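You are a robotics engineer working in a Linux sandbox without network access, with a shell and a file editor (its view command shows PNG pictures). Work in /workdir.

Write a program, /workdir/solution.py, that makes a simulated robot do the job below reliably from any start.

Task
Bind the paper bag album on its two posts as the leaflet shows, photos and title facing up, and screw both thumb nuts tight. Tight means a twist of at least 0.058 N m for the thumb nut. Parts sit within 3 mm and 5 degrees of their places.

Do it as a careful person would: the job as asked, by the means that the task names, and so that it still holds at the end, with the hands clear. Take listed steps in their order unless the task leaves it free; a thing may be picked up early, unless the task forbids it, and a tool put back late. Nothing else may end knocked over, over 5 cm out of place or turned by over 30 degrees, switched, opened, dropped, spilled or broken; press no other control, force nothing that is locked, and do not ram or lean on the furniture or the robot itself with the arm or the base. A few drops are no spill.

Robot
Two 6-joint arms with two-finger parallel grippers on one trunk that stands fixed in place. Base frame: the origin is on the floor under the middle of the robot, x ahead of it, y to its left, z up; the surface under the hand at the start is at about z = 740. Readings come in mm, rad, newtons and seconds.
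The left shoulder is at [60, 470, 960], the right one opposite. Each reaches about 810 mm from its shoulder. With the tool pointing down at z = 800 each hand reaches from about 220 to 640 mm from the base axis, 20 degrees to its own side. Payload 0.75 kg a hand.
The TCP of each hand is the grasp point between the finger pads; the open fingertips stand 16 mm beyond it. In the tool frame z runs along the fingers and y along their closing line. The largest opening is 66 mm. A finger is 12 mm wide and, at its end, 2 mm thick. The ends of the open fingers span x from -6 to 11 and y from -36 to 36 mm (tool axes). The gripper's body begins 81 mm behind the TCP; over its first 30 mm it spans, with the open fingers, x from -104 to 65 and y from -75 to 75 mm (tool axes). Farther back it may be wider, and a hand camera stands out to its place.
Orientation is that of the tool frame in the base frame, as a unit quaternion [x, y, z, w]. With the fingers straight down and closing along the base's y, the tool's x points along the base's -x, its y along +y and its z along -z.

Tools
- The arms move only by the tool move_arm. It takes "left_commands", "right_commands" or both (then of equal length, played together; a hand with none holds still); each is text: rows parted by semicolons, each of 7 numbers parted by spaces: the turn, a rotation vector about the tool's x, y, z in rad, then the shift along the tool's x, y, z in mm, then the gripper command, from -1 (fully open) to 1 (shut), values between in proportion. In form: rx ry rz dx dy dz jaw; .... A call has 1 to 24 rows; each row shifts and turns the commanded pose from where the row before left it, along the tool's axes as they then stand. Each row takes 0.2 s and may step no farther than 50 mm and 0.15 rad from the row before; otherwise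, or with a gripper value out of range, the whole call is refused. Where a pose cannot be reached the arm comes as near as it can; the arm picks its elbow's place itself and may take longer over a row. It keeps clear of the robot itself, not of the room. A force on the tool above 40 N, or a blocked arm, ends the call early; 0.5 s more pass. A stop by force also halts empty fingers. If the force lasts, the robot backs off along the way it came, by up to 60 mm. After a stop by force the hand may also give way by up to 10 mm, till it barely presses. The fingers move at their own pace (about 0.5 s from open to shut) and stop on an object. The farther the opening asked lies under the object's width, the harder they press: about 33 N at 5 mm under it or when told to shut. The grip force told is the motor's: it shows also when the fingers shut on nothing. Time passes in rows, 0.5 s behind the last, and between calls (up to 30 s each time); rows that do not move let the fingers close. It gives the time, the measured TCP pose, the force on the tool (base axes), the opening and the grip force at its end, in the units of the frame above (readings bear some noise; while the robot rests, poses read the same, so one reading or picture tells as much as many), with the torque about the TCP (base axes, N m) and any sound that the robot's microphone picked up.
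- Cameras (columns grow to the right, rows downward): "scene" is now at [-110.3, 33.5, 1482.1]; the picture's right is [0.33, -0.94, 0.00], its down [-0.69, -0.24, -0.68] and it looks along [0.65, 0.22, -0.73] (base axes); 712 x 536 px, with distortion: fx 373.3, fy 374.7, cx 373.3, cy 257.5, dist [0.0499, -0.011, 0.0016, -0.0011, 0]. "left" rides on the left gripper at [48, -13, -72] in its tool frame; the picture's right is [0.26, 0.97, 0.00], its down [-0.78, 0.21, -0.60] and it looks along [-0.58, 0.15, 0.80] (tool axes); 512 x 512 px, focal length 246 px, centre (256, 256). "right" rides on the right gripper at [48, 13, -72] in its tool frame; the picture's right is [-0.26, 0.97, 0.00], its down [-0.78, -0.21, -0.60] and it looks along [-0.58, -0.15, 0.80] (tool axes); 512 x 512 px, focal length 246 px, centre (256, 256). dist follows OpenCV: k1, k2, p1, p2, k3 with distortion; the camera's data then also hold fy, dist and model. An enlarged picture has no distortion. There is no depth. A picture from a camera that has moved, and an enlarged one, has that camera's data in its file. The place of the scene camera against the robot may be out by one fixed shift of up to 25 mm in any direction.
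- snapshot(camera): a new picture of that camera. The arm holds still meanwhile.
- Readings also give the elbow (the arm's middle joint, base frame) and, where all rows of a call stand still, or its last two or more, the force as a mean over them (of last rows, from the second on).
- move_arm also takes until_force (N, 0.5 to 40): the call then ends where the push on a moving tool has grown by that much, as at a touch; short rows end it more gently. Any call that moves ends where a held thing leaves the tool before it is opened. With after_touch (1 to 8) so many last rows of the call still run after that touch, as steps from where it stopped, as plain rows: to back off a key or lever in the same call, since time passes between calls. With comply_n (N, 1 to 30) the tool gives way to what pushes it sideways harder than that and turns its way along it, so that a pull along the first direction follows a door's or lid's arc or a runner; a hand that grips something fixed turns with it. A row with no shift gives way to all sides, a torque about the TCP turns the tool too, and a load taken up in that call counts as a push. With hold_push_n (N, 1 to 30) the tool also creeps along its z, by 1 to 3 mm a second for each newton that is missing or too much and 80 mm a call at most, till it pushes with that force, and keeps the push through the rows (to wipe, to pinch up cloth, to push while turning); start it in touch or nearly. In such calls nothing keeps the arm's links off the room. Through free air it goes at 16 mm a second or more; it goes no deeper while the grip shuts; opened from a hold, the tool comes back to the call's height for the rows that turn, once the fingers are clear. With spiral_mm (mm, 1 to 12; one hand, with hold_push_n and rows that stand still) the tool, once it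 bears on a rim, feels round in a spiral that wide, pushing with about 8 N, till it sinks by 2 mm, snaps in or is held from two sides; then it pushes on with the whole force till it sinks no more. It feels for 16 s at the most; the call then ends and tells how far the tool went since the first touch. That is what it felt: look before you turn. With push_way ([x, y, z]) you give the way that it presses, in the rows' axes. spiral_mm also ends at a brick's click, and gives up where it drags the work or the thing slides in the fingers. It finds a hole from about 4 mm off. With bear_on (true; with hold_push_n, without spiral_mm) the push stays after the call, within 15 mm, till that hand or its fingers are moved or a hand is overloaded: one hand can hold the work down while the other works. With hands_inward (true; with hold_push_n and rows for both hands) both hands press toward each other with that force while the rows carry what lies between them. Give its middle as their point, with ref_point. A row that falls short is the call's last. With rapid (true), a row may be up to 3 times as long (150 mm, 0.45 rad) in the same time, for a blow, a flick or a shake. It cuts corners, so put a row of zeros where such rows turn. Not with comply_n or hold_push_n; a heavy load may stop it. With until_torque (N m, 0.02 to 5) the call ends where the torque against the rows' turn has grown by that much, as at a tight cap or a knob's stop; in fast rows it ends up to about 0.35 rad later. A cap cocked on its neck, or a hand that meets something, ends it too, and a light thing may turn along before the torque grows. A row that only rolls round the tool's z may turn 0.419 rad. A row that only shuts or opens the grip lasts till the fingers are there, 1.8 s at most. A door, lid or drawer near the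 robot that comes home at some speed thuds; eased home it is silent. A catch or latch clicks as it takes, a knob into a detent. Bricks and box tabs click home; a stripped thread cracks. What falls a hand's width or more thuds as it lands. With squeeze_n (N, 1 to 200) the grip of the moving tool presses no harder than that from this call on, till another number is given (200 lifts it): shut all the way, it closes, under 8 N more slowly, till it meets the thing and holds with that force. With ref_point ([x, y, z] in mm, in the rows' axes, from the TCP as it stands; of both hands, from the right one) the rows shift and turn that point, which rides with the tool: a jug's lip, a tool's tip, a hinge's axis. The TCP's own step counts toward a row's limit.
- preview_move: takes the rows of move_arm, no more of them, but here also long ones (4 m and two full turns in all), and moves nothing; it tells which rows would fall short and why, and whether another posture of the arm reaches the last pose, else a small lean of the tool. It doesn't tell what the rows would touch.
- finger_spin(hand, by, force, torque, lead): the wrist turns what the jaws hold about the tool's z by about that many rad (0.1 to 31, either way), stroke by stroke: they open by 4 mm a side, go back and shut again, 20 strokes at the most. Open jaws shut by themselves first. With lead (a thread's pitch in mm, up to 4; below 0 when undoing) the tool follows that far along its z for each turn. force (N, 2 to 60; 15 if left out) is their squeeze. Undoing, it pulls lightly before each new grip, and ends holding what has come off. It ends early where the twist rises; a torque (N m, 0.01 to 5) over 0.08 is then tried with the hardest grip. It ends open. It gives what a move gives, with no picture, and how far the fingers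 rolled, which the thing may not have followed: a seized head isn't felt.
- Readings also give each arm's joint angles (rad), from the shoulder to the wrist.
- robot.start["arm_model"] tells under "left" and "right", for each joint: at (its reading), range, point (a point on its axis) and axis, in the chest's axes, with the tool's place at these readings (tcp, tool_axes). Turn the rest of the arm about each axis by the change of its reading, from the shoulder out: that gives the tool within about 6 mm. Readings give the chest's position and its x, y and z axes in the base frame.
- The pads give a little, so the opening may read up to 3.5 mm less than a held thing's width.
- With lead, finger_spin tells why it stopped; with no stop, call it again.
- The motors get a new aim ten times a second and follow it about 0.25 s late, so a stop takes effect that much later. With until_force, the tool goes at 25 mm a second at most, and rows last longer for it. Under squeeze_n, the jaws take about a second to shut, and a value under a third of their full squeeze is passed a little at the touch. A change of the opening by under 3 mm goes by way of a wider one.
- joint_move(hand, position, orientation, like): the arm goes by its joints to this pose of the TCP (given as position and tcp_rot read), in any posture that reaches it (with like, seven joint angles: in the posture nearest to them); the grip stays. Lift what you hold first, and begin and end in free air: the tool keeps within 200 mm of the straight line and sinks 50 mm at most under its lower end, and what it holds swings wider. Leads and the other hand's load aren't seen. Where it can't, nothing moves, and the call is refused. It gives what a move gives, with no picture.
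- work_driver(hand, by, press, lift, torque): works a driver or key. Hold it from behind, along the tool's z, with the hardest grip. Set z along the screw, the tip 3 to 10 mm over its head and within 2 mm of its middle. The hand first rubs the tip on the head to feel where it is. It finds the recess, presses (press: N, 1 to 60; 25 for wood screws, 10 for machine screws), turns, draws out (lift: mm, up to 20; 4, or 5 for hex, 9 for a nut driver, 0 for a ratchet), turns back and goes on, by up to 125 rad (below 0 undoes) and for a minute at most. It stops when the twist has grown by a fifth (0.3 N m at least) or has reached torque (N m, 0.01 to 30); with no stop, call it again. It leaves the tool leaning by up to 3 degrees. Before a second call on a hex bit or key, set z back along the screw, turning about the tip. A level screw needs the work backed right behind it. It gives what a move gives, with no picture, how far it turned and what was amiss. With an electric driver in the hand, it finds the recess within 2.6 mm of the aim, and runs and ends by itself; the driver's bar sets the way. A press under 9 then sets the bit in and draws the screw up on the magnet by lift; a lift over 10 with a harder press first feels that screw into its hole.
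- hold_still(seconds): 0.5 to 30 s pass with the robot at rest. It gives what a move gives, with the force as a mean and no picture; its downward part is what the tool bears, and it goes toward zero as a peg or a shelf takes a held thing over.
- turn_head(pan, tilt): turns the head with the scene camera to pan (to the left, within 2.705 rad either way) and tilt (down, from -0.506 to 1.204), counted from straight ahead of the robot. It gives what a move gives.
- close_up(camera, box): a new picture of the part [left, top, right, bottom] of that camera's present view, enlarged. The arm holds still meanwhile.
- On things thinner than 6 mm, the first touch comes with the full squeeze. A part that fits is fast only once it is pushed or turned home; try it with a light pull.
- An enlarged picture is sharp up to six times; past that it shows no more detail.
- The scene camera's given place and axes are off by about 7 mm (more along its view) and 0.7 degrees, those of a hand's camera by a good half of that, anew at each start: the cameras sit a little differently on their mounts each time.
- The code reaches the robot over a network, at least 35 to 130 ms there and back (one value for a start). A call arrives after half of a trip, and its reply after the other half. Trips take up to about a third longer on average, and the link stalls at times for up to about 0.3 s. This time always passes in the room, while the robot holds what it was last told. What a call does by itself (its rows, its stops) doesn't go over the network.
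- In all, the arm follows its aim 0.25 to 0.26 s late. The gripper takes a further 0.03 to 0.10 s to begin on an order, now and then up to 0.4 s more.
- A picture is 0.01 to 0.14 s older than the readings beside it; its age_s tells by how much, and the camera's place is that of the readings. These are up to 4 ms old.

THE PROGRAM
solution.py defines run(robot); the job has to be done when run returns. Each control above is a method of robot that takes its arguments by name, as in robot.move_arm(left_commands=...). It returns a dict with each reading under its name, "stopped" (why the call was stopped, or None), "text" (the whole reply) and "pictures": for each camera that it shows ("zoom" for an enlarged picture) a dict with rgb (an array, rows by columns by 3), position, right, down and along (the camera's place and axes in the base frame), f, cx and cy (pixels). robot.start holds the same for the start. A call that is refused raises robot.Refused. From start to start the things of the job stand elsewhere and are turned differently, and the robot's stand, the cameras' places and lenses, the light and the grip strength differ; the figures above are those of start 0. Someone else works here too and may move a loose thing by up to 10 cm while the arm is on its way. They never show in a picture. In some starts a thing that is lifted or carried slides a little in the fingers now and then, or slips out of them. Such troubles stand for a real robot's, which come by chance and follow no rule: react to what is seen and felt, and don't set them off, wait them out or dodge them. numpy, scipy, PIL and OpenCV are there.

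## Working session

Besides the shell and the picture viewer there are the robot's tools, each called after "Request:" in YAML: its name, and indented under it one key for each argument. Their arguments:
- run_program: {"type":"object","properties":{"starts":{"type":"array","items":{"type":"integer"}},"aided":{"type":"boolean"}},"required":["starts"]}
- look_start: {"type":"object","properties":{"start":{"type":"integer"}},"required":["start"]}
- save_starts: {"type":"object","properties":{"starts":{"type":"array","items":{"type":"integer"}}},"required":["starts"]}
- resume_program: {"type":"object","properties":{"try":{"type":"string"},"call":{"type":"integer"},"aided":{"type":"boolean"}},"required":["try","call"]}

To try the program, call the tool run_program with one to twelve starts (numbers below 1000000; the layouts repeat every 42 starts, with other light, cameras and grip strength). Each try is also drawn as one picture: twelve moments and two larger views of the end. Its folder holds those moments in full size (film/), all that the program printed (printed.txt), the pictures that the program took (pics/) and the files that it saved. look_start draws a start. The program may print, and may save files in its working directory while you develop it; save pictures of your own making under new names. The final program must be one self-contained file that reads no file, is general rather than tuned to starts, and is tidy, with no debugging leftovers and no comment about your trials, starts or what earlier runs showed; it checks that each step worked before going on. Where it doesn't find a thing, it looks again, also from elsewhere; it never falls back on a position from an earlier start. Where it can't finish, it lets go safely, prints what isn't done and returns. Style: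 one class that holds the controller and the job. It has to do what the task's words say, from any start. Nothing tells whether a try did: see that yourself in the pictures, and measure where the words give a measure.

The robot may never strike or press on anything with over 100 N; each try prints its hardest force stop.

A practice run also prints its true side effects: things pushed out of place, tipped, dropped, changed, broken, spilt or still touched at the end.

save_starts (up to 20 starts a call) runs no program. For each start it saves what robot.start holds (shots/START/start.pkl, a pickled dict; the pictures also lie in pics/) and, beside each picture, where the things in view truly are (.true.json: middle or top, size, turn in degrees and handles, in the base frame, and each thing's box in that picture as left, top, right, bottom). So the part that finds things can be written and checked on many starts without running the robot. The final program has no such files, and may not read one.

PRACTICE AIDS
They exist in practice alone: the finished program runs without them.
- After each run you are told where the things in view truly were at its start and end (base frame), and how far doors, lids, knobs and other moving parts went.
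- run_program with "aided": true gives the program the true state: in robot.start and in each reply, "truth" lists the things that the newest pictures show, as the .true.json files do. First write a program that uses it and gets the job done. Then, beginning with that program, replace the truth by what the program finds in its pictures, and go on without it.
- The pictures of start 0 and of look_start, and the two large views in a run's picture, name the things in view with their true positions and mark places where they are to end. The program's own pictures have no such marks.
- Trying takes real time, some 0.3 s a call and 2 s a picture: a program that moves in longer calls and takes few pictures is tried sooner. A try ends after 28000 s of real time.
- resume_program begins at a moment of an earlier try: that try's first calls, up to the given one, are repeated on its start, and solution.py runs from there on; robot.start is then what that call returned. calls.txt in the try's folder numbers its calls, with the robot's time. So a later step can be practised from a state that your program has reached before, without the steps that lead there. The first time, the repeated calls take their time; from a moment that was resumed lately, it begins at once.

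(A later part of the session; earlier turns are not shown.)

View /tmp/m.png

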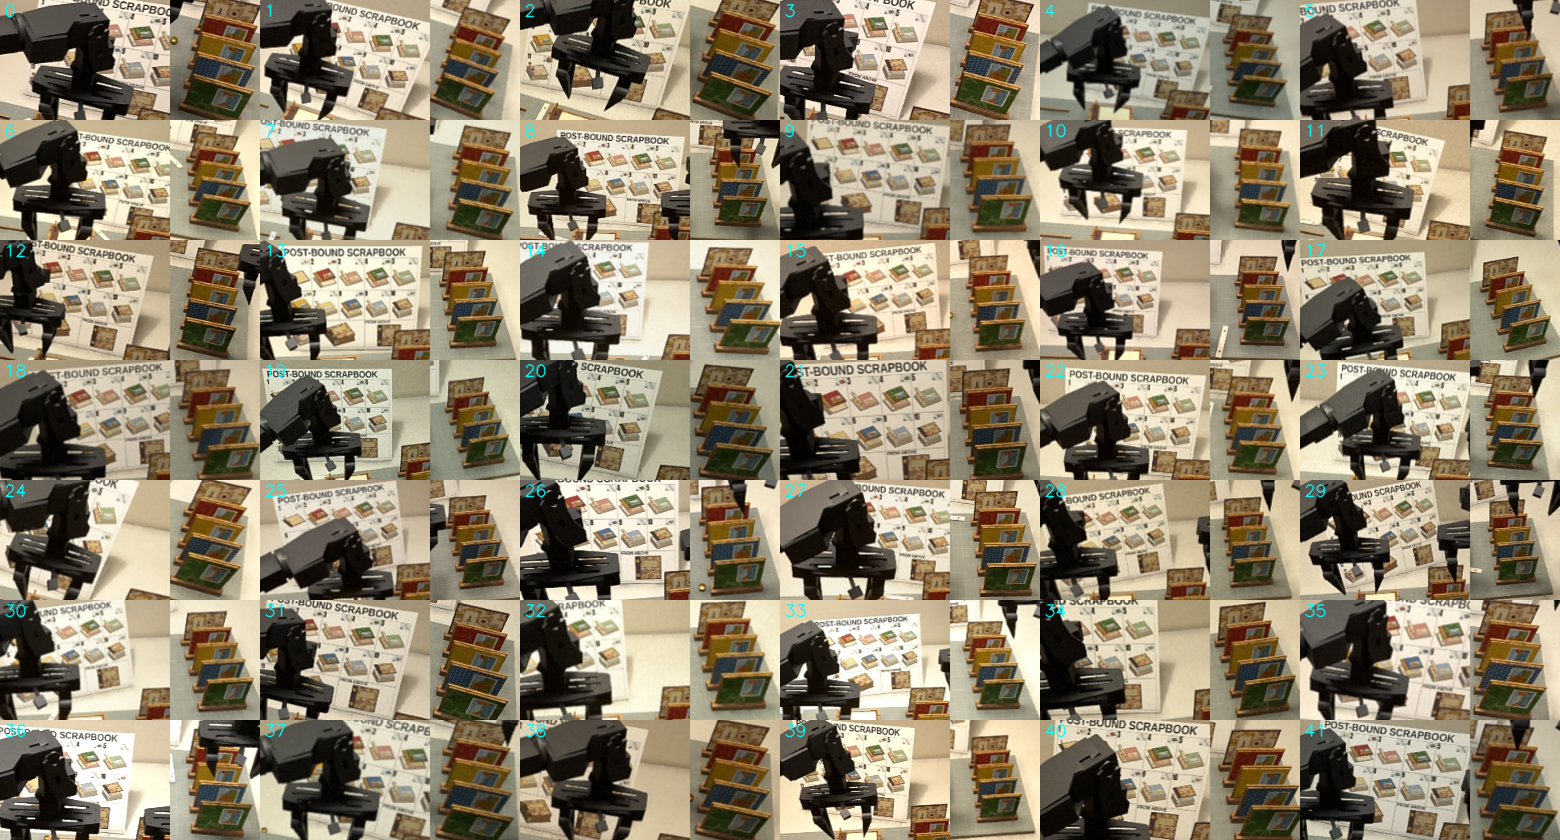

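```bash
cd /workdir; ls; ls src dev; wc -l src/* dev/*.py
```

```text
dev
pics
runs
shots
solution.py
src
start0
dev:
__pycache__
build.py
cam0.py
core.py
devbot.py
dry.py
kin.py
lib0.py
loc.py
mock.py
mont.py
show.py
sv.py

src:
00_head.py
05_init.py
10_arm.py
20_see.py
30_plan.py
40_match.py
   106 src/00_head.py
    18 src/05_init.py
   200 src/10_arm.py
   199 src/20_see.py
   197 src/30_plan.py
   113 src/40_match.py
    14 dev/build.py
    15 dev/cam0.py
   839 dev/core.py
    57 dev/devbot.py
     5 dev/dry.py
    30 dev/kin.py
    49 dev/lib0.py
   119 dev/loc.py
    28 dev/mock.py
    14 dev/mont.py
    16 dev/show.py
     6 dev/sv.py
  2025 total
```

```bash
cd /workdir; cat src/00_head.py src/05_init.py src/10_arm.py
```

```text
"""Binds a paper bag album on its two posts with a two-armed robot.

All places are in mm in the board's frame: x and y from the middle of the
cutting board, z as in the robot's base frame.
"""
from types import SimpleNamespace

import cv2
import numpy as np
from scipy.spatial.transform import Rotation

X, Y, Z = np.eye(3)
DOWN = np.diag([-1.0, 1.0, -1.0])

# The arms.
UPPER_ARM, FOREARM, HAND = np.array([59.55, 0.0, 300.0]), 300.0, 199.7
JOINT_LOW = np.array([-3.0, -1.7, 0.42, -2.98, 0.25, -2.98])
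JOINT_HIGH = np.array([3.0, 1.16, 2.9, 2.98, 2.12, 2.98])
OPENING = 66.0

# What is estimated for each arm: joint offsets, sag under weight, the camera's seat,
# the board's place and turn, and small joint offsets that hold only nearby.
OFFSET, SAG, SEAT, SEAT_TURN = slice(0, 6), slice(6, 10), slice(10, 13), slice(13, 16)
ORIGIN, YAW, NEARBY = slice(16, 19), 19, slice(20, 26)
SPREAD = np.r_[0.016, 0.008, 0.01, 0.04, 0.025, 0.045, [0.002] * 4, [4.0] * 3, [0.006] * 3,
               15.0, 15.0, 1.0, 0.01, [0.0009] * 6]

# The board and the grid printed on it, whose lines stray a little from their pitch.
TABLE, MAT, BOARD = 740.0, 758.0, np.array([165.0, 345.0])
PITCH, GRID = 25.4, np.array([0.0, 12.7])
STRAY = np.zeros((2, 41))
STRAY[0, 14:27] = [-.18, .03, .03, .08, -.13, .13, .15, .14, -.02, .19, -.18, -.18, -.36]
STRAY[1, 7:33] = [-.07, .12, -.33, -.22, -.02, .2, -.13, .02, .24, .46, -.14, .01, .21,
                  -.16, -.34, .06, -.31, -.09, -.21, .11, -.03, .17, -.07, .16, .01, .21]
#CONST

Trouble = RuntimeError


def turn(vector):
    """Rotation matrices from rotation vectors."""
    return Rotation.from_rotvec(np.array(vector, float)).as_matrix()


def turn_of(matrix):
    """Rotation vectors from rotation matrices."""
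    return Rotation.from_matrix(np.array(matrix)).as_rotvec()


def about(axis, angle):
    """Rotation matrices about a unit axis, for an angle or an array of angles."""
    k = np.cross(np.eye(3), axis)
    angle = np.asarray(angle, float)[..., None, None]
    return np.eye(3) + np.sin(angle) * k + (1 - np.cos(angle)) * (k @ k)


def norm(vector):
    return np.linalg.norm(vector, axis=-1)


def unit(vector):
    return vector / norm(vector)[..., None]


def apply(matrix, vector):
    return np.einsum('...ij,...j->...i', matrix, vector)


def lattice(*axes):
    """All combinations of the given values, one to a row."""
    return np.stack(np.meshgrid(*axes, indexing='ij'), -1).reshape(-1, len(axes)).astype(float)


def project(view, points):
    local = (np.asarray(points, float) - view.p) @ view.R
    return local[..., :2] / np.maximum(local[..., 2:], 1e-3) * view.f + view.c


def rays(view, pixels):
    flat = (np.asarray(pixels, float) - view.c) / view.f
    return np.concatenate([flat, np.ones_like(flat[..., :1])], -1) @ view.R.T


def at_height(view, pixels, z):
    """Where the rays through these pixels meet a level plane."""
    way = rays(view, pixels)
    return view.p + way * ((z - view.p[2]) / np.minimum(way[..., 2:], -1e-6))


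def in_view(view, points, margin=0):
    pixels = project(view, points)
    size = np.array(view.rgb.shape[1::-1])
    ahead = (np.asarray(points) - view.p) @ view.R[:, 2] > 5
    return ahead & (pixels > margin).all(-1) & (pixels < size - 1 - margin).all(-1)


def flatten(view, image, corner, across, down, size, how=cv2.INTER_LINEAR):
    """The picture as it lies on a plane: pixel (i, j) shows corner + i * across + j * down."""
    lens = np.array([[view.f, 0, view.c[0]], [0, view.f, view.c[1]], [0, 0, 1]])
    matrix = lens @ view.R.T @ np.stack([across, down, np.asarray(corner) - view.p], 1)
    return cv2.warpPerspective(image, matrix, tuple(int(n) for n in size), flags=how | cv2.WARP_INVERSE_MAP)


def changed(thing, **values):
    return SimpleNamespace(**{**vars(thing), **values})
#FUNC
class Part:
    def __init__(self, robot):
        self.robot, self.now = robot, robot.start
        self.left, self.right = self.arms = self.new_arm('left'), self.new_arm('right')
        self.things = {}
        self.posts = np.array([[5.0, 52.0, 850.0], [75.0, 52.0, 850.0]])

    def furnish(self, origin):
        """Enters what stands at a fixed place on and round the board."""
        self.things.update(
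            table=block((-900, 900), (-1200, 1200), TABLE), board=box([0, 0, MAT - 20], [*BOARD, 20]),
            stand=block((-900, 178 - origin[0]), (-1200, 1200), 835), leaflet=block((222, 600), (-420, 420), 1010),
            nest=block((-26, 106), (-72, 72), 811), rack=block((-132, 131), (-298, -172), 777),
            rail0=block((4, 12), (146, 332), 768), rail1=block((98, 106), (146, 332), 768))
        for i, post in enumerate(self.posts):
            self.things['post%d' % i] = box(post - 25 * Z, [3, 3, 25])
        for i, x in enumerate((-118, -60, -2, 56, 117)):
            self.things['slot%d' % i] = block((x - 5, x + 5), (-293, -177), 886)
class Part:
    # ------------------------------------------------------------------ the arms

    def new_arm(self, name):
        start = self.robot.start
        arm = SimpleNamespace(
            name=name, side=-1.0 if name == 'left' else 1.0,
            shoulder=np.array(start['arm_model'][name]['point'][1]) + np.round(start['chest position']),
            state=np.zeros(26), doubt=np.diag(SPREAD ** 2), aim=None, way=np.ones(6),
            trim=np.zeros((2, 6)), jaw=-1.0, load=None)
        arm.state[SAG] = 0.003
        arm.fixed_at = self.joints(arm)
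        _, _, tcp, axes = self.chain(arm, arm.fixed_at)
        view = self.view_of(start['pictures'][name])
        arm.camera = changed(view, p=(view.p - tcp) @ axes, R=axes.T @ view.R)
        return arm

    def call(self, control, **arguments):
        reply = getattr(self.robot, control)(**arguments)
        if 'left_position' in reply:
            self.now = reply
        return reply

    @staticmethod
    def chain(arm, q):
        """Elbow, wrist, TCP and tool axes of the ideal arm, in the base frame."""
        q = np.asarray(q)
        waist = about(Z, arm.side * q[..., 0])
        elbow = arm.shoulder + waist @ about(Y, q[..., 1]) @ UPPER_ARM
        fore = waist @ about(Y, q[..., 1] + q[..., 2])
        wrist = elbow + FOREARM * fore[..., 2]
        axes = fore @ about(Z, arm.side * q[..., 3]) @ about(Y, q[..., 4]) @ about(Z, arm.side * q[..., 5])
        return elbow, wrist, wrist + HAND * axes[..., 2], axes

    @staticmethod
    def unchain(arm, tcp, axes):
        """Joint angles of the ideal arm for poses in the base frame; out of reach it is stretched."""
        wrist = tcp - HAND * axes[..., 2] - arm.shoulder
        upper, crook = norm(UPPER_ARM), np.arctan2(UPPER_ARM[0], UPPER_ARM[2])
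        heading = np.arctan2(wrist[..., 1], wrist[..., 0])
        bend = np.arccos(np.clip((norm(wrist) ** 2 - upper ** 2 - FOREARM ** 2) / (2 * upper * FOREARM), -1, 1))
        lean = (np.arctan2(norm(wrist[..., :2]), wrist[..., 2])
                - np.arctan2(FOREARM * np.sin(bend), upper + FOREARM * np.cos(bend)))
        rest = about(Y, -lean - bend) @ about(Z, -heading) @ axes
        return np.stack([arm.side * heading, lean - crook, bend + crook,
                         arm.side * np.arctan2(rest[..., 1, 2], rest[..., 0, 2]),
                         np.arccos(np.clip(rest[..., 2, 2], -1, 1)),
                         arm.side * np.arctan2(rest[..., 2, 1], -rest[..., 2, 0])], -1)

    @staticmethod
    def weights(arm, q):
        """How hard gravity turns the shoulder, the elbow and the first two wrist joints; about 1 at most."""
        fore = q[..., 1] + q[..., 2]
        pitch = np.sin(fore) * np.cos(q[..., 4]) * np.cos(q[..., 3]) + np.cos(fore) * np.sin(q[..., 4])
        hand = np.sin(fore) * np.cos(q[..., 4]) + np.cos(fore) * np.sin(q[..., 4]) * np.cos(q[..., 3])
        elbow = 0.8 * np.sin(fore) + 0.2 * hand
        return np.stack([0.6 * np.sin(q[..., 1] + 0.2) + 0.4 * elbow, elbow,
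                         -np.sin(fore) * np.sin(q[..., 4]) * np.sin(q[..., 3]), pitch], -1)

    def joints(self, arm):
        """The joint readings, refined by the finer reading of the TCP's place."""
        q = np.array(self.now[arm.name + '_joint angles'])[[0, 1, 3, 4, 5, 6]]
        tcp = self.chain(arm, q + np.vstack([np.zeros(6), 1e-5 * np.eye(6)]))[2]
        slope = (tcp[1:] - tcp[0]).T / 1e-5
        miss = self.now[arm.name + '_position'] - tcp[0]
        return q + slope.T @ np.linalg.solve(slope @ slope.T + 300.0 ** 2 * np.eye(3), miss)

    def bending(self, arm, q, state):
        """What the true joint angles have beyond those that are read."""
        extra = state[..., OFFSET] + state[..., NEARBY] + 0 * q
        extra[..., 1:5] += state[..., SAG] * self.weights(arm, q)
        return extra

    def links(self, arm, q, state=None):
        """The true elbow, wrist, TCP and tool axes at these readings, in the board's frame."""
        state = arm.state if state is None else state
        *points, axes = self.chain(arm, q + self.bending(arm, q, state))
        back = about(Z, -state[..., YAW])
        return [apply(back, point - state[..., ORIGIN]) for point in points] + [back @ axes]

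    def pose(self, arm, q=None):
        return self.links(arm, self.joints(arm) if q is None else q)[2:]

    def solve(self, arm, tcp, axes):
        """The readings at which the tool truly has these poses."""
        forth = about(Z, arm.state[YAW])
        q = self.unchain(arm, apply(forth, np.asarray(tcp, float)) + arm.state[ORIGIN], forth @ axes)
        return q - self.bending(arm, q - arm.state[OFFSET], arm.state)

    def lag(self, arm, q, way):
        """How far each joint comes to rest from its command, under weight and friction."""
        weight = np.r_[0.0, self.weights(arm, q), 0.0]
        sag = np.array([0, 28, 9, 8, 5, 0]) * weight + [0, 6, 0, 0, 0, 0]
        band = np.array([3.1, 7, 7, 2, 4.3, 3.3]) + np.array([0, 18, 2, 2, 0, 0]) * abs(weight)
        return (sag - way * band) / 1000 + np.where(way > 0, *arm.trim)

    def take_up(self, arm):
        """Commands the pose where the arm stands, so that its command is known again."""
        q = self.joints(arm)
        arm.aim = q - self.lag(arm, q, np.zeros(6)) + arm.trim[1]
        _, _, tcp, axes = self.chain(arm, arm.aim)
        self.call('joint_move', hand=arm.name, position=tcp.tolist(),
                  orientation=Rotation.from_matrix(axes).as_quat().tolist(), like=np.insert(arm.aim, 2, 0).tolist())

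    def send(self, arm, aims, jaws=None, **options):
        """Plays joint commands as rows of the tool; tells whether all of them were played."""
        jaws = [arm.jaw] * len(aims) if jaws is None else jaws
        rows, last = [], arm.aim
        for aim, jaw in zip(aims, jaws):
            _, _, ends, axes = self.chain(arm, np.array([last, aim]))
            count = int(max(norm(ends[1] - ends[0]) / 47, norm(turn_of(axes[0].T @ axes[1])) / 0.14)) + 1
            steps = np.linspace(last, aim, count + 1)
            _, _, tcp, axes = self.chain(arm, steps)
            for i in range(count):
                row = [*turn_of(axes[i].T @ axes[i + 1]), *((tcp[i + 1] - tcp[i]) @ axes[i]), jaw]
                rows.append((' '.join('%.6f' % value for value in row), steps[i + 1], jaw))
            last = aim
        for first in range(0, len(rows), 24):
            some = rows[first:first + 24]
            reply = self.call('move_arm', **{arm.name + '_commands': ';'.join(row[0] for row in some)}, **options)
            _, arm.aim, arm.jaw = some[-1]
            if reply['stopped'] or 'out of reach' in reply['text']:
                arm.aim = self.joints(arm)
                return False
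        return True

    def follow(self, arm, path, pace=1.0, jaw=None, learn=True, **options):
        """Moves along finely spaced joint readings, leading each joint by its lag."""
        path = np.vstack([self.joints(arm), path])
        _, _, tcp, axes = self.chain(arm, path)
        cost = np.max([norm(np.diff(tcp, axis=0)) / 35, abs(np.diff(path, axis=0)).max(1) / 0.14,
                       norm(turn_of(axes[:-1].transpose(0, 2, 1) @ axes[1:])) / 0.11], 0)
        cost = np.r_[0, np.cumsum(cost + 1e-9)] / pace
        count = int(cost[-1]) + 1
        shares = np.r_[0.4, np.ones(count - 1), 0.4] if count > 1 else np.ones(1)
        marks = np.cumsum(shares) / shares.sum() * cost[-1]
        points = np.stack([np.interp(marks, cost, joint) for joint in path.T], 1)
        aims, last, way, moved = [], path[0], arm.way, np.zeros(6, bool)
        for point in points:
            moves = abs(point - last) > 4e-4
            way, last, moved = np.where(moves, np.sign(point - last), way), np.where(moves, point, last), moved | moves
            aims.append(np.where(moved, point - self.lag(arm, point, way), arm.aim))
        arm.way = way
        done = self.send(arm, aims, None if jaw is None else [jaw] * len(aims), **options)
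        if done and learn:
            miss = np.clip(self.joints(arm) - points[-1], -0.015, 0.015) * moved
            arm.trim[(way < 0).astype(int), np.arange(6)] += np.array([0.5, 0.6, 0.5, 0.3, 0.3, 0.3]) * miss
            arm.trim = np.clip(arm.trim, -0.02, 0.02)
        return done

    def line(self, arm, start, end, count=24):
        """Joint readings along the straight way between two poses."""
        share = np.linspace(0, 1, count + 1)[1:, None]
        axes = start[1] @ turn(share * turn_of(start[1].T @ end[1]))
        return self.solve(arm, start[0] + share * (np.asarray(end[0]) - start[0]), axes)

    def glide(self, arm, tcp, axes=None, **options):
        start = self.pose(arm)
        return self.follow(arm, self.line(arm, start, (tcp, start[1] if axes is None else axes)), **options)

    def slopes(self, arm, point):
        """The joints, a point that rides with the tool, the tool's axes, and how both follow each joint."""
        q = self.joints(arm)
        places, frames = self.pose(arm, q + np.vstack([np.zeros(6), 1e-5 * np.eye(6)]))
        places = places + frames @ point
        return q, places[0], frames[0], np.hstack([places[1:] - places[0], turn_of(frames[1:] @ frames[0].T)]).T / 1e-5

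    def settle(self, arm, goal, axes, point, within=0.7, above=(-1.0, 1.0), slant=(0.025, 0.025, 0.012), tries=6):
        """Brings a point that rides with the tool to where the shoulder alone would lower it onto a goal.

        It ends between the given heights above the goal; what is left of the error sideways is given back.
        """
        for attempt in range(tries + 1):
            q, place, now, slope = self.slopes(arm, point)
            fall, height = slope[:3, 1] / slope[2, 1], place[2] - goal[2]
            aside, skew = goal + height * fall - place, turn_of(axes @ now.T)
            square, level = (abs(skew) < slant).all(), above[0] < height < above[1]
            if norm(aside) < within and square and level or attempt == tries:
                return norm(aside)
            if square:
                step = np.r_[np.linalg.solve(slope[:3, :3], aside), np.zeros(3)]
            else:
                step = np.linalg.solve(slope, np.r_[aside, skew])
            landing = height + slope[2] @ step - slope[2, 1] * step[1]
            step[1] = 0 if above[0] < landing < above[1] else (np.mean(above) - landing) / slope[2, 1]
            step[[0, 2]] *= norm(slope[:2, [0, 2]].T) * abs(step[[0, 2]]) > 0.55 * within
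            self.follow(arm, [q + step])

    def sink(self, arm, point, depth, rows=3, **options):
        """Lowers the tool by the shoulder alone, which leaves the other joints where they stick."""
        q, _, _, slope = self.slopes(arm, point)
        step = -depth / slope[2, 1]
        arm.way = np.where(np.arange(6) == 1, np.sign(step), arm.way)
        aims = np.tile(arm.aim, (rows, 1))
        aims[:, 1] = q[1] + step * np.linspace(0, 1, rows + 1)[1:] - self.lag(arm, q, arm.way)[1]
        return self.send(arm, aims, **options)

    def set_jaws(self, arm, width, rows=3, **options):
        self.send(arm, [arm.aim] * rows, [1 - 2 * width / OPENING] * rows, **options)
        return self.now[arm.name + '_grip_width']
```

```bash
cd /workdir; cat src/20_see.py src/30_plan.py
```

```text
class Part:
    # ------------------------------------------------- finding a camera's place

    @staticmethod
    def view_of(picture):
        left, _, right = np.linalg.svd(np.array([picture['right'], picture['down'], picture['along']], float).T)
        return SimpleNamespace(p=np.array(picture['position'], float), R=left @ right, f=picture['f'],
                               c=np.array([picture['cx'], picture['cy']]) - 0.5, rgb=picture['rgb'])

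    def camera_pose(self, arm, q=None, state=None):
        state = arm.state if state is None else state
        _, _, tcp, axes = self.links(arm, self.joints(arm) if q is None else q, state)
        return tcp + apply(axes, arm.camera.p + state[..., SEAT]), axes @ turn(state[..., SEAT_TURN]) @ arm.camera.R

    def look(self, arm, fix=True):
        """A picture of the hand's camera, with the arm's model corrected by the grid in it."""
        view = self.view_of(self.call('snapshot', camera=arm.name)['pictures'][arm.name])
        view.p, view.R = self.camera_pose(arm)
        view.fixed = fix and self.fix_arm(arm, view)
        view.p, view.R = self.camera_pose(arm)
        return view

    def zoom(self, arm, points, margin):
        """An enlarged picture of these points, with so many mm round them."""
        p, R = self.camera_pose(arm)
        whole = changed(arm.camera, p=p, R=R)
        pixels = project(whole, points).reshape(-1, 2)
        half = np.ptp(pixels, axis=0).max() / 2 + margin * whole.f / ((np.asarray(points) - p) @ R[:, 2]).min()
        half = np.clip(half, 43, 255)
        middle = np.clip((pixels.min(0) + pixels.max(0)) / 2, half, 512 - half)
        box = np.round(np.r_[middle - half, middle + half]).astype(int).tolist()
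        view = self.view_of(self.call('close_up', camera=arm.name, box=box)['pictures']['zoom'])
        given = self.chain(arm, self.joints(arm))[3] @ arm.camera.R
        skew = given.T @ view.R
        return changed(view, p=p, R=R @ skew if norm(turn_of(skew)) > 0.01 else R)

    def update(self, arm, slope, miss, weight):
        """One step of the Kalman filter over the arm's model."""
        gain = arm.doubt @ slope.T @ np.linalg.solve(np.eye(len(miss)) + weight @ slope @ arm.doubt @ slope.T, weight)
        arm.state = arm.state + gain @ miss
        arm.doubt = arm.doubt - gain @ slope @ arm.doubt
        arm.doubt = (arm.doubt + arm.doubt.T) / 2

    def fix_arm(self, arm, view):
        """Corrects the arm's model by where the grid shows its camera to be."""
        q = self.joints(arm)
        keep = np.ones(26)
        keep[NEARBY] = np.exp(-norm(q - arm.fixed_at) / 0.6 - 0.02)
        arm.state, arm.fixed_at = arm.state * keep, q
        arm.doubt = arm.doubt * np.outer(keep, keep) + np.diag((1 - keep ** 2) * SPREAD ** 2)
        found = None
        for _ in range(3):
            nudges = np.vstack([np.zeros(26), np.diag(SPREAD) * 1e-3])
            places, frames = self.camera_pose(arm, q, arm.state + nudges)
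            slope = np.hstack([places[1:] - places[0], turn_of(frames[1:] @ frames[0].T)]).T / (SPREAD * 1e-3)
            doubt = slope @ arm.doubt @ slope.T
            if found is None:
                spread = np.sqrt(np.diag(doubt))
                found = self.locate(changed(view, p=places[0], R=frames[0]), min(3 * spread[3:].max() + 0.005, 0.14),
                                    min(3 * spread[2] + 1, 25))
                if found is None:
                    return False
                if spread[:2].max() > 3.5 and not self.count_squares(found):
                    return False
                floor = np.diag([0.15 ** 2] * 3 + [0.0006 ** 2] * 3)
                noise = np.linalg.inv(found.weight + 1e-6 * np.eye(6)) * 2 + floor
                state, before = arm.state, arm.doubt
            miss = np.r_[found.p - places[0], turn_of(found.R @ frames[0].T)] + slope @ (arm.state - state)
            self.surprise = miss @ np.linalg.solve(slope @ before @ slope.T + noise, miss)
            arm.state, arm.doubt = state, before
            if self.surprise > 60:
                return False
            self.update(arm, slope, miss, np.linalg.inv(noise))
        return True

    def count_squares(self, view):
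        return True

    @staticmethod
    def mat_layers(view):
        """The picture's log brightness, and where it shows the bare mat."""
        soft = cv2.GaussianBlur(view.rgb.astype(np.float32), (0, 0), 2.0)
        logs = np.log(soft + 8)
        tint = logs[..., [0, 2]] - logs[..., 1:2]
        spots = lattice(np.arange(-160, 161, 5), np.arange(-170, 341, 5), [MAT])
        spots = spots[in_view(view, spots) & (abs(spots[:, :2] - [40, 0]) > [75, 80]).any(1)]
        u, v = np.round(project(view, spots)).astype(int).T
        likely = (soft[v, u, 1] > 45) & (tint[v, u, 0] < 0.3) & (tint[v, u, 1] > -0.55)
        if likely.sum() < 12:
            return None
        tints = tint[v[likely], u[likely]]
        tints = tints[::max(1, len(tints) // 400)]
        alike = (abs(tints[:, None] - tints) < [0.02, 0.035]).all(-1)
        view.mat_tint = tints[alike[alike.sum(1).argmax()]].mean(0)
        grey = np.log(view.rgb.astype(np.float32).mean(-1) + 12)
        smooth, square = cv2.GaussianBlur(grey, (0, 0), 1.2), np.ones((7, 7), np.uint8)
        mat = (abs(tint - view.mat_tint) < [0.065, 0.1]).all(-1) & (soft[..., 1] > 30)
        mat &= cv2.dilate(smooth, square) - cv2.erode(smooth, square) < 0.25
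        mat[:2] = mat[-2:] = mat[:, :2] = mat[:, -2:] = False
        return grey, cv2.erode(mat.astype(np.uint8), square[:3, :3])

    @staticmethod
    def grid_marks(view, layers, slack, band):
        """Pixels on the grid's lines, with the axis that each line fixes and its clearness."""
        step = 0.5
        spots = lattice(*[np.arange(-half - slack, half + slack + 1, 5) for half in BOARD], [MAT])
        spots = spots[in_view(view, spots) & (norm(spots - view.p) < 3.5 * (view.p[2] - MAT))]
        if len(spots) < 20:
            return None
        corner, size = spots.min(0), np.ptp(spots, axis=0)[:2] / step + 1
        grain = np.median((spots - view.p) @ view.R[:, 2]) / view.f
        grey = layers[0] if grain > 0.4 else cv2.GaussianBlur(layers[0], (0, 0), 0.2 / grain)
        grey = flatten(view, grey, corner, step * X, step * Y, size)
        mat = flatten(view, layers[1], corner, step * X, step * Y, size, cv2.INTER_NEAREST)
        mat = cv2.erode(mat, np.ones((5, 5), np.uint8)).astype(np.float32)
        taps = np.arange(-7, 8) / 1.8
        ridge = (1 - taps ** 2) * np.exp(-taps ** 2 / 2)
        ridge -= ridge.mean()
        ridge /= abs(ridge).sum() / 2
        marks, rows = [], int(band / step)
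        for axis, (image, mask) in enumerate([(grey, mat), (grey.T, mat.T)]):
            bands = len(image) // rows
            if bands < 1:
                return None
            lines = cv2.filter2D(image, -1, ridge[None].astype(np.float32)) * mask
            lines, mask = [layer[:bands * rows].reshape(bands, rows, -1) for layer in (lines, mask)]
            cover = np.maximum(mask.sum(1), 1)
            profile, middle = lines.sum(1) / cover, (mask * np.arange(rows)[:, None]).sum(1) / cover
            good = cv2.erode((cover > 0.6 * rows).astype(np.uint8), np.ones((1, 3), np.uint8)) > 0
            if good.sum() < 50:
                return None
            noise = 1.48 * np.median(abs(profile[good])) + 5e-4
            peak = good & (profile >= cv2.dilate(profile, np.ones((1, 21), np.uint8))) & (profile > 1.8 * noise)
            peak[:, [0, -1]] = False
            i, j = np.nonzero(peak)
            left, top, right = profile[i, j - 1], profile[i, j], profile[i, j + 1]
            points = np.zeros((len(i), 3))
            points[:, axis] = j + 0.5 * (left - right) / np.minimum(left + right - 2 * top, -1e-9)
            points[:, 1 - axis] = i * rows + middle[i, j]
            marks.append(np.c_[project(view, corner + points * step), np.full(len(i), axis),
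                               np.minimum(top / noise / 6, 1)])
        marks = np.vstack(marks)
        return (marks[:, :2], marks[:, 2].astype(int), marks[:, 3]) if len(marks) >= 15 else None

    @staticmethod
    def fit_grid(view, marks, scales, prior, spread):
        """Moves the camera till the marks lie on the grid's lines."""
        pixels, axis, clear = marks
        each, view = np.arange(len(axis)), changed(view)
        hold = np.diag(np.repeat(spread, 3) ** -2.0)
        for scale in scales:
            points = at_height(view, pixels, MAT)
            way = points - view.p
            line = np.round((points[each, axis] - GRID[axis]) / PITCH)
            miss = points[each, axis] - GRID[axis] - line * PITCH - STRAY[axis, np.clip(line + 20, 0, 40).astype(int)]
            shift = np.eye(3)[axis]
            shift[:, 2] = -way[each, axis] / way[:, 2]
            slope = np.hstack([shift, np.cross(way, shift)])
            noise = np.hypot(0.12, 0.2 * norm(shift) * (way @ view.R[:, 2]) / view.f / clear)
            weighted = slope.T / (1 + (miss / np.maximum(scale, 2.5 * noise)) ** 2) ** 2 / noise ** 2
            view.weight = weighted @ slope
            drift = np.r_[view.p - prior.p, turn_of(view.R @ prior.R.T)]
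            step = -np.linalg.solve(view.weight + hold, weighted @ miss + hold @ drift)
            view.p, view.R = view.p + step[:3], turn(step[3:]) @ view.R
        view.score = clear @ np.exp(-(miss / 0.7) ** 2)
        view.share = view.score / clear.sum()
        return view

    def locate(self, view, angle, height):
        """The camera's pose as the grid shows it, but for whole squares; None if the grid isn't seen."""
        layers = self.mat_layers(view)
        marks = layers and self.grid_marks(view, layers, 30 if angle > 0.03 else 5, 12)
        if marks is None:
            return None
        pixels, axis, clear = marks
        some = np.sort(np.argsort(-clear, kind='stable')[:len(clear) * 3 // 4])[::max(1, len(clear) // 260)]
        turns = lattice(*[np.linspace(-angle, angle, 2 * int(angle / 0.023) + 3)] * 3)
        turns = turn(turns[norm(turns) <= 1.3 * angle])
        ways = np.einsum('rij,nj->rni', turns, rays(view, pixels[some]))
        spans = -ways[:, np.arange(len(some)), axis[some]] / np.minimum(ways[..., 2], -1e-3)
        above = view.p[2] - MAT
        heights = above + np.linspace(-height, height, 2 * int(height / above / 0.015) + 3)
        phase = (2 * np.pi / PITCH * heights).astype(np.float32)[:, None, None] * spans.astype(np.float32)
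        votes = (np.eye(2)[axis[some]] * clear[some, None]).astype(np.float32)
        waves = np.cos(phase) @ votes + 1j * (np.sin(phase) @ votes)
        fits = []
        for rank in np.argsort(-abs(waves).sum(-1).ravel())[:4]:
            i, j = np.unravel_index(rank, waves.shape[:2])
            shift = (GRID - np.angle(waves[i, j]) * PITCH / 2 / np.pi - view.p[:2] + PITCH / 2) % PITCH - PITCH / 2
            guess = changed(view, p=np.r_[view.p[:2] + shift, MAT + heights[i]], R=turns[j] @ view.R)
            fits.append(self.fit_grid(guess, marks, (3, 2, 2, 1.5, 1, 0.7), guess, (10, 0.1)))
        best = max(fits, key=lambda fit: fit.score)
        best.p[:2] -= np.round((best.p - view.p)[:2] / PITCH) * PITCH
        marks = self.grid_marks(best, layers, -2, 16)
        if marks is None:
            return None
        best = self.fit_grid(best, marks, (1, 0.7, 0.5, 0.4, 0.4), best, (10, 0.1))
        best.mat = layers[1]
        return best if best.score > 10 and best.share > 0.55 else None
# A finger's outline: its z, its two ends along x, and its inner and outer face beyond the pad.
FINGER = np.array([[16, 0, 7, 0, 2], [8, -3, 9, 0, 6], [0, -6, 11, 0, 10], [-10, -10, 12, 1, 15],
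                   [-22, -15, 14, 2, 21], [-34, -20, 16, 3, 26], [-46, -26, 23, 4, 29],
                   [-57, -31, 28, 5, 29], [-76, -24, 18, 6, 29]], float)
# The rest of the hand as boxes in the tool's frame: rail, camera, motor, bracket and wrist.
BODY = np.array([[-22, 17, -75, 75, -108, -78], [39, 65, -23, 23, -97, -73], [-40, 12, -23, 23, -136, -88],
                 [-116, -40, -22, 22, -142, -97], [-24, 24, -26, 26, -200, -136]], float)
#FUNC
def box(middle, half, yaw=0.0):
    return np.r_[middle, half, yaw]


def block(x, y, top):
    """An upright box that stands on the floor."""
    return box([np.mean(x), np.mean(y), top / 2], [np.ptp(x) / 2, np.ptp(y) / 2, top / 2])


def distances(points, boxes):
    """The distance from each point to the nearest box, right up to 80 mm; negative inside."""
    points = np.asarray(points, np.float32)
    least = np.full(points.shape[:-1], 1e3, np.float32)
    boxes, flat = np.array(boxes, np.float32).reshape(-1, 7), points.reshape(-1, 3)
    span = np.where(boxes[:, 6:] == 0, boxes[:, 3:6], norm(boxes[:, 3:6])[:, None]) + 80
    near = ((boxes[:, :3] + span > flat.min(0, initial=1e4)) & (boxes[:, :3] - span < flat.max(0, initial=-1e4))).all(1)
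    for x, y, z, half_x, half_y, half_z, yaw in boxes[near]:
        dx, dy, cos, sin = points[..., 0] - x, points[..., 1] - y, np.cos(yaw), np.sin(yaw)
        a, b = abs(cos * dx + sin * dy) - half_x, abs(cos * dy - sin * dx) - half_y
        c = abs(points[..., 2] - z) - half_z
        outside = np.sqrt(np.maximum(a, 0) ** 2 + np.maximum(b, 0) ** 2 + np.maximum(c, 0) ** 2)
        least = np.minimum(least, outside + np.minimum(np.maximum(np.maximum(a, b), c), 0))
    return least


def frame(along, closing):
    """Tool axes from the way the fingers point and the line on which they close."""
    along = unit(np.asarray(along, float))
    across = unit(np.cross(closing, along))
    return np.stack([across, np.cross(along, across), along + 0 * across], -1)
class Part:
    # ------------------------------------------------------------ free ways

    @staticmethod
    def finger_points(opening):
        side = [[x, opening / 2 + y, z] for z, *ends in FINGER for x in ends[:2] for y in ends[2:]]
        return np.array([side, np.array(side) * [1, -1, 1]])

    def hand_points(self, arm, opening):
        """Points on the hand and its load in the tool's frame, each with the room it needs."""
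        fingers = self.finger_points(opening).reshape(-1, 3)
        body = [lattice(*[np.linspace(low, high, int((high - low) / 32) + 2) for low, high in part.reshape(3, 2)])
                for part in BODY]
        load = np.zeros((0, 3)) if arm.load is None else arm.load
        points = np.vstack([fingers, *body, load])
        room = np.clip(-0.08 * points[:, 2], 0, 8)
        room[len(points) - len(load):] = 0
        return points, room

    def other(self, arm):
        return self.right if arm is self.left else self.left

    def arm_spheres(self, arm, q):
        """Middles and radii of spheres round an arm's links."""
        elbow, wrist, tcp, axes = self.links(arm, q)
        shoulder = (arm.shoulder - arm.state[ORIGIN]) @ about(Z, arm.state[YAW])
        middles = [shoulder + share * (elbow - shoulder) for share in (0.5, 0.75, 1)]
        middles += [elbow + share * (wrist - elbow) for share in np.linspace(0.15, 1, 7)]
        return np.stack(middles, -2), np.array([55] * 3 + [45] * 7)

    def clearance(self, arm, q, opening=None, without=(), mate_at=None):
        """The room that the arm has to spare at each of these postures; very low beyond its joints' ends."""
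        q = np.atleast_2d(q)
        spare = np.full(len(q), -1e3)
        valid = ((q > JOINT_LOW) & (q < JOINT_HIGH)).all(1)
        if not valid.any():
            return spare
        points, room = self.hand_points(arm, (1 - arm.jaw) * OPENING / 2 if opening is None else opening)
        tcp, axes = self.pose(arm, q[valid])
        middles, radii = self.arm_spheres(arm, q[valid])
        points = np.concatenate([tcp[:, None] + points @ axes.transpose(0, 2, 1), middles], 1)
        room = np.r_[room, radii]
        free = distances(points, [thing for name, thing in self.things.items() if name not in without]) - room
        mate = self.other(arm)
        mate_at = self.joints(mate) if mate_at is None else mate_at
        middles, radii = self.arm_spheres(mate, mate_at)
        to_mate = distances(points, np.c_[middles, np.outer(radii, [0.8] * 3), 0 * radii])
        tcp, axes = self.pose(mate, mate_at)
        parts = np.vstack([BODY, [-30, 28, -62, 62, -80, -30], [-18, 16, -55, 55, -30, 16]]).reshape(-1, 3, 2)
        parts = np.c_[parts.mean(2), np.ptp(parts, axis=2) / 2, np.zeros(len(parts))]
        to_mate = np.minimum(to_mate, distances((points - tcp) @ axes, parts)) - room - 20
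        spare[valid] = np.minimum(free, to_mate).min(1)
        return spare

    @staticmethod
    def between(*postures):
        return np.vstack([np.linspace(a, b, int(abs(b - a).max() / 0.03) + 2)[1:]
                          for a, b in zip(postures, postures[1:])])

    def route(self, arm, goal):
        """Joint readings along a free way to this posture, or None."""
        ends = np.clip([self.joints(arm), goal], JOINT_LOW + 0.002, JOINT_HIGH - 0.002)
        spare, places = self.clearance(arm, ends), self.pose(arm, ends)[0]

        def advance(a, b):
            """The postures from a toward b, as far as they are free."""
            path = self.between(a, b)
            needed = np.minimum(spare - 1 + 0.2 * norm(self.pose(arm, path)[0][:, None] - places), 16).min(1)
            free = np.cumprod(self.clearance(arm, path) > needed)
            return path[:free.sum()], free.all()

        chance, scale = np.random.default_rng(0), np.array([1, 1, 1, 0.4, 0.4, 0.3])
        trees, order = [[[ends[0]]], [[ends[1]]]], None
        for attempt in range(400):
            side = attempt % 2
            tcp, axes = self.pose(arm, trees[side][chance.integers(len(trees[side]))][-1])
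            if attempt == 0:
                target = ends[0]
            elif attempt % 4 < 2 or attempt < 8:
                target = self.solve(arm, tcp + 70 * Z * chance.random() - 60 * axes[:, 2] * chance.random()
                                    + chance.normal(0, min(attempt, 30), 3), axes)
            else:
                target = ends[0] + chance.random() * (ends[1] - ends[0]) + chance.normal(-0.3 * np.eye(6)[1], 0.2 / scale)
            reached = []
            for tree in (trees[side], trees[1 - side]):
                branch = min(tree, key=lambda way: norm((way[-1] - target) * scale))
                path, whole = advance(branch[-1], target)
                if len(path) < 3 and not whole:
                    break
                target = target if whole else path[-2]
                tree.append(branch + [target])
                reached.append(whole)
            if reached[1:] == [True]:
                order = trees[0][-1] + trees[1][-1][-2::-1]
                break
        if order is None:
            return None
        short = [0]
        while short[-1] < len(order) - 1:
            short.append(next((i for i in range(len(order) - 1, short[-1] + 1, -1)
                               if advance(order[short[-1]], order[i])[1]), short[-1] + 1))
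        return self.between(*[order[i] for i in short])

    def travel(self, arm, goal, pace=1.0):
        """Goes to a posture by a free way."""
        path = self.route(arm, goal)
        if path is None:
            raise Trouble('no free way for the %s arm' % arm.name)
        if not self.follow(arm, path, pace):
            raise Trouble('the %s arm was stopped on its way' % arm.name)

    def park(self, arm):
        self.travel(arm, np.array([-0.05, -0.15, 1.6, 0.0, 1.5, 0.0]))

    def unhidden(self, arm, pixels, opening):
        """Which pixels of a hand's picture are neither off its edge nor on its fingers."""
        mask = np.zeros((512, 512), np.uint8)
        camera = changed(arm.camera, p=arm.camera.p + arm.state[SEAT])
        for finger in self.finger_points(opening):
            cv2.fillConvexPoly(mask, cv2.convexHull(np.round(project(camera, finger[:-4])).astype(np.int32)), 1)
        mask[[0, -1]] = mask[:, [0, -1]] = 1
        room = cv2.distanceTransform(1 - mask, cv2.DIST_L2, 3)
        u, v = np.moveaxis(np.clip(pixels, 0, 511).astype(int), -1, 0)
        return room[v, u]

    def viewpoint(self, arm, points, distance, toward=Z, leeway=0.6, without=(), mate_at=None):
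        """A posture from which the hand's camera sees these points, from about the given side."""
        points = np.asarray(points, float)
        middle, chance, count = points.mean(0), np.random.default_rng(1), 6000
        side = unit(toward + chance.normal(0, leeway / 2, (count, 3)) * chance.random((count, 1)))
        span = distance * chance.uniform(0.95, 1.4, count)
        sight = unit(rays(arm.camera, chance.uniform([150, 60], [362, 360], (count, 2))))
        axes = frame(-side, chance.normal(size=(count, 3))) @ frame(sight, Y).transpose(0, 2, 1)
        eye = middle + side * span[:, None]
        q = self.solve(arm, eye - axes @ (arm.camera.p + arm.state[SEAT]), axes)
        local = (points - eye[:, None]) @ axes @ arm.camera.R
        room = self.unhidden(arm, local[..., :2] / np.maximum(local[..., 2:], 1) * arm.camera.f + arm.camera.c,
                             (1 - arm.jaw) * OPENING / 2).min(1)
        cost = (4 * norm(side - toward) / leeway + 3 * span / distance - np.minimum(room, 40) / 20
                + 0.4 * norm((q - self.joints(arm)) * [1, 1, 1, 0.5, 0.5, 0.5]))
        good = np.nonzero((room > 12) & ((q > JOINT_LOW + 0.1) & (q < JOINT_HIGH - 0.1)).all(1))[0]
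        good = good[np.argsort(cost[good])][:300]
        lines = points[:, None] + np.linspace(0.08, 1, 30)[:, None] * (eye[good, None, None] - points[:, None])
        open_view = distances(lines, [thing for name, thing in self.things.items() if name not in without]) > 0
        good = good[open_view.all((1, 2)) & (self.clearance(arm, q[good]) > 20)]
        if mate_at is not None:
            good = good[self.clearance(arm, q[good], mate_at=mate_at) > 25]
        return q[good[0]] if len(good) else None

    def calibrate(self, arm):
        """Looks at the mat from a few sides, to learn how the arm truly stands."""
        spot = np.array([-70, 150, MAT] if arm is self.left else [-60, -115, MAT])
        seated = False
        for side, distance in (([0, 0, 1], 260), ([-0.5, 0, 1], 180), ([0, -0.5 * arm.side, 1], 180)):
            posture = self.viewpoint(arm, [spot], distance, unit(np.array(side, float)), 0.7)
            if posture is not None:
                self.travel(arm, posture)
                seated = seated or self.fix_fingers(arm)
                self.look(arm)
```

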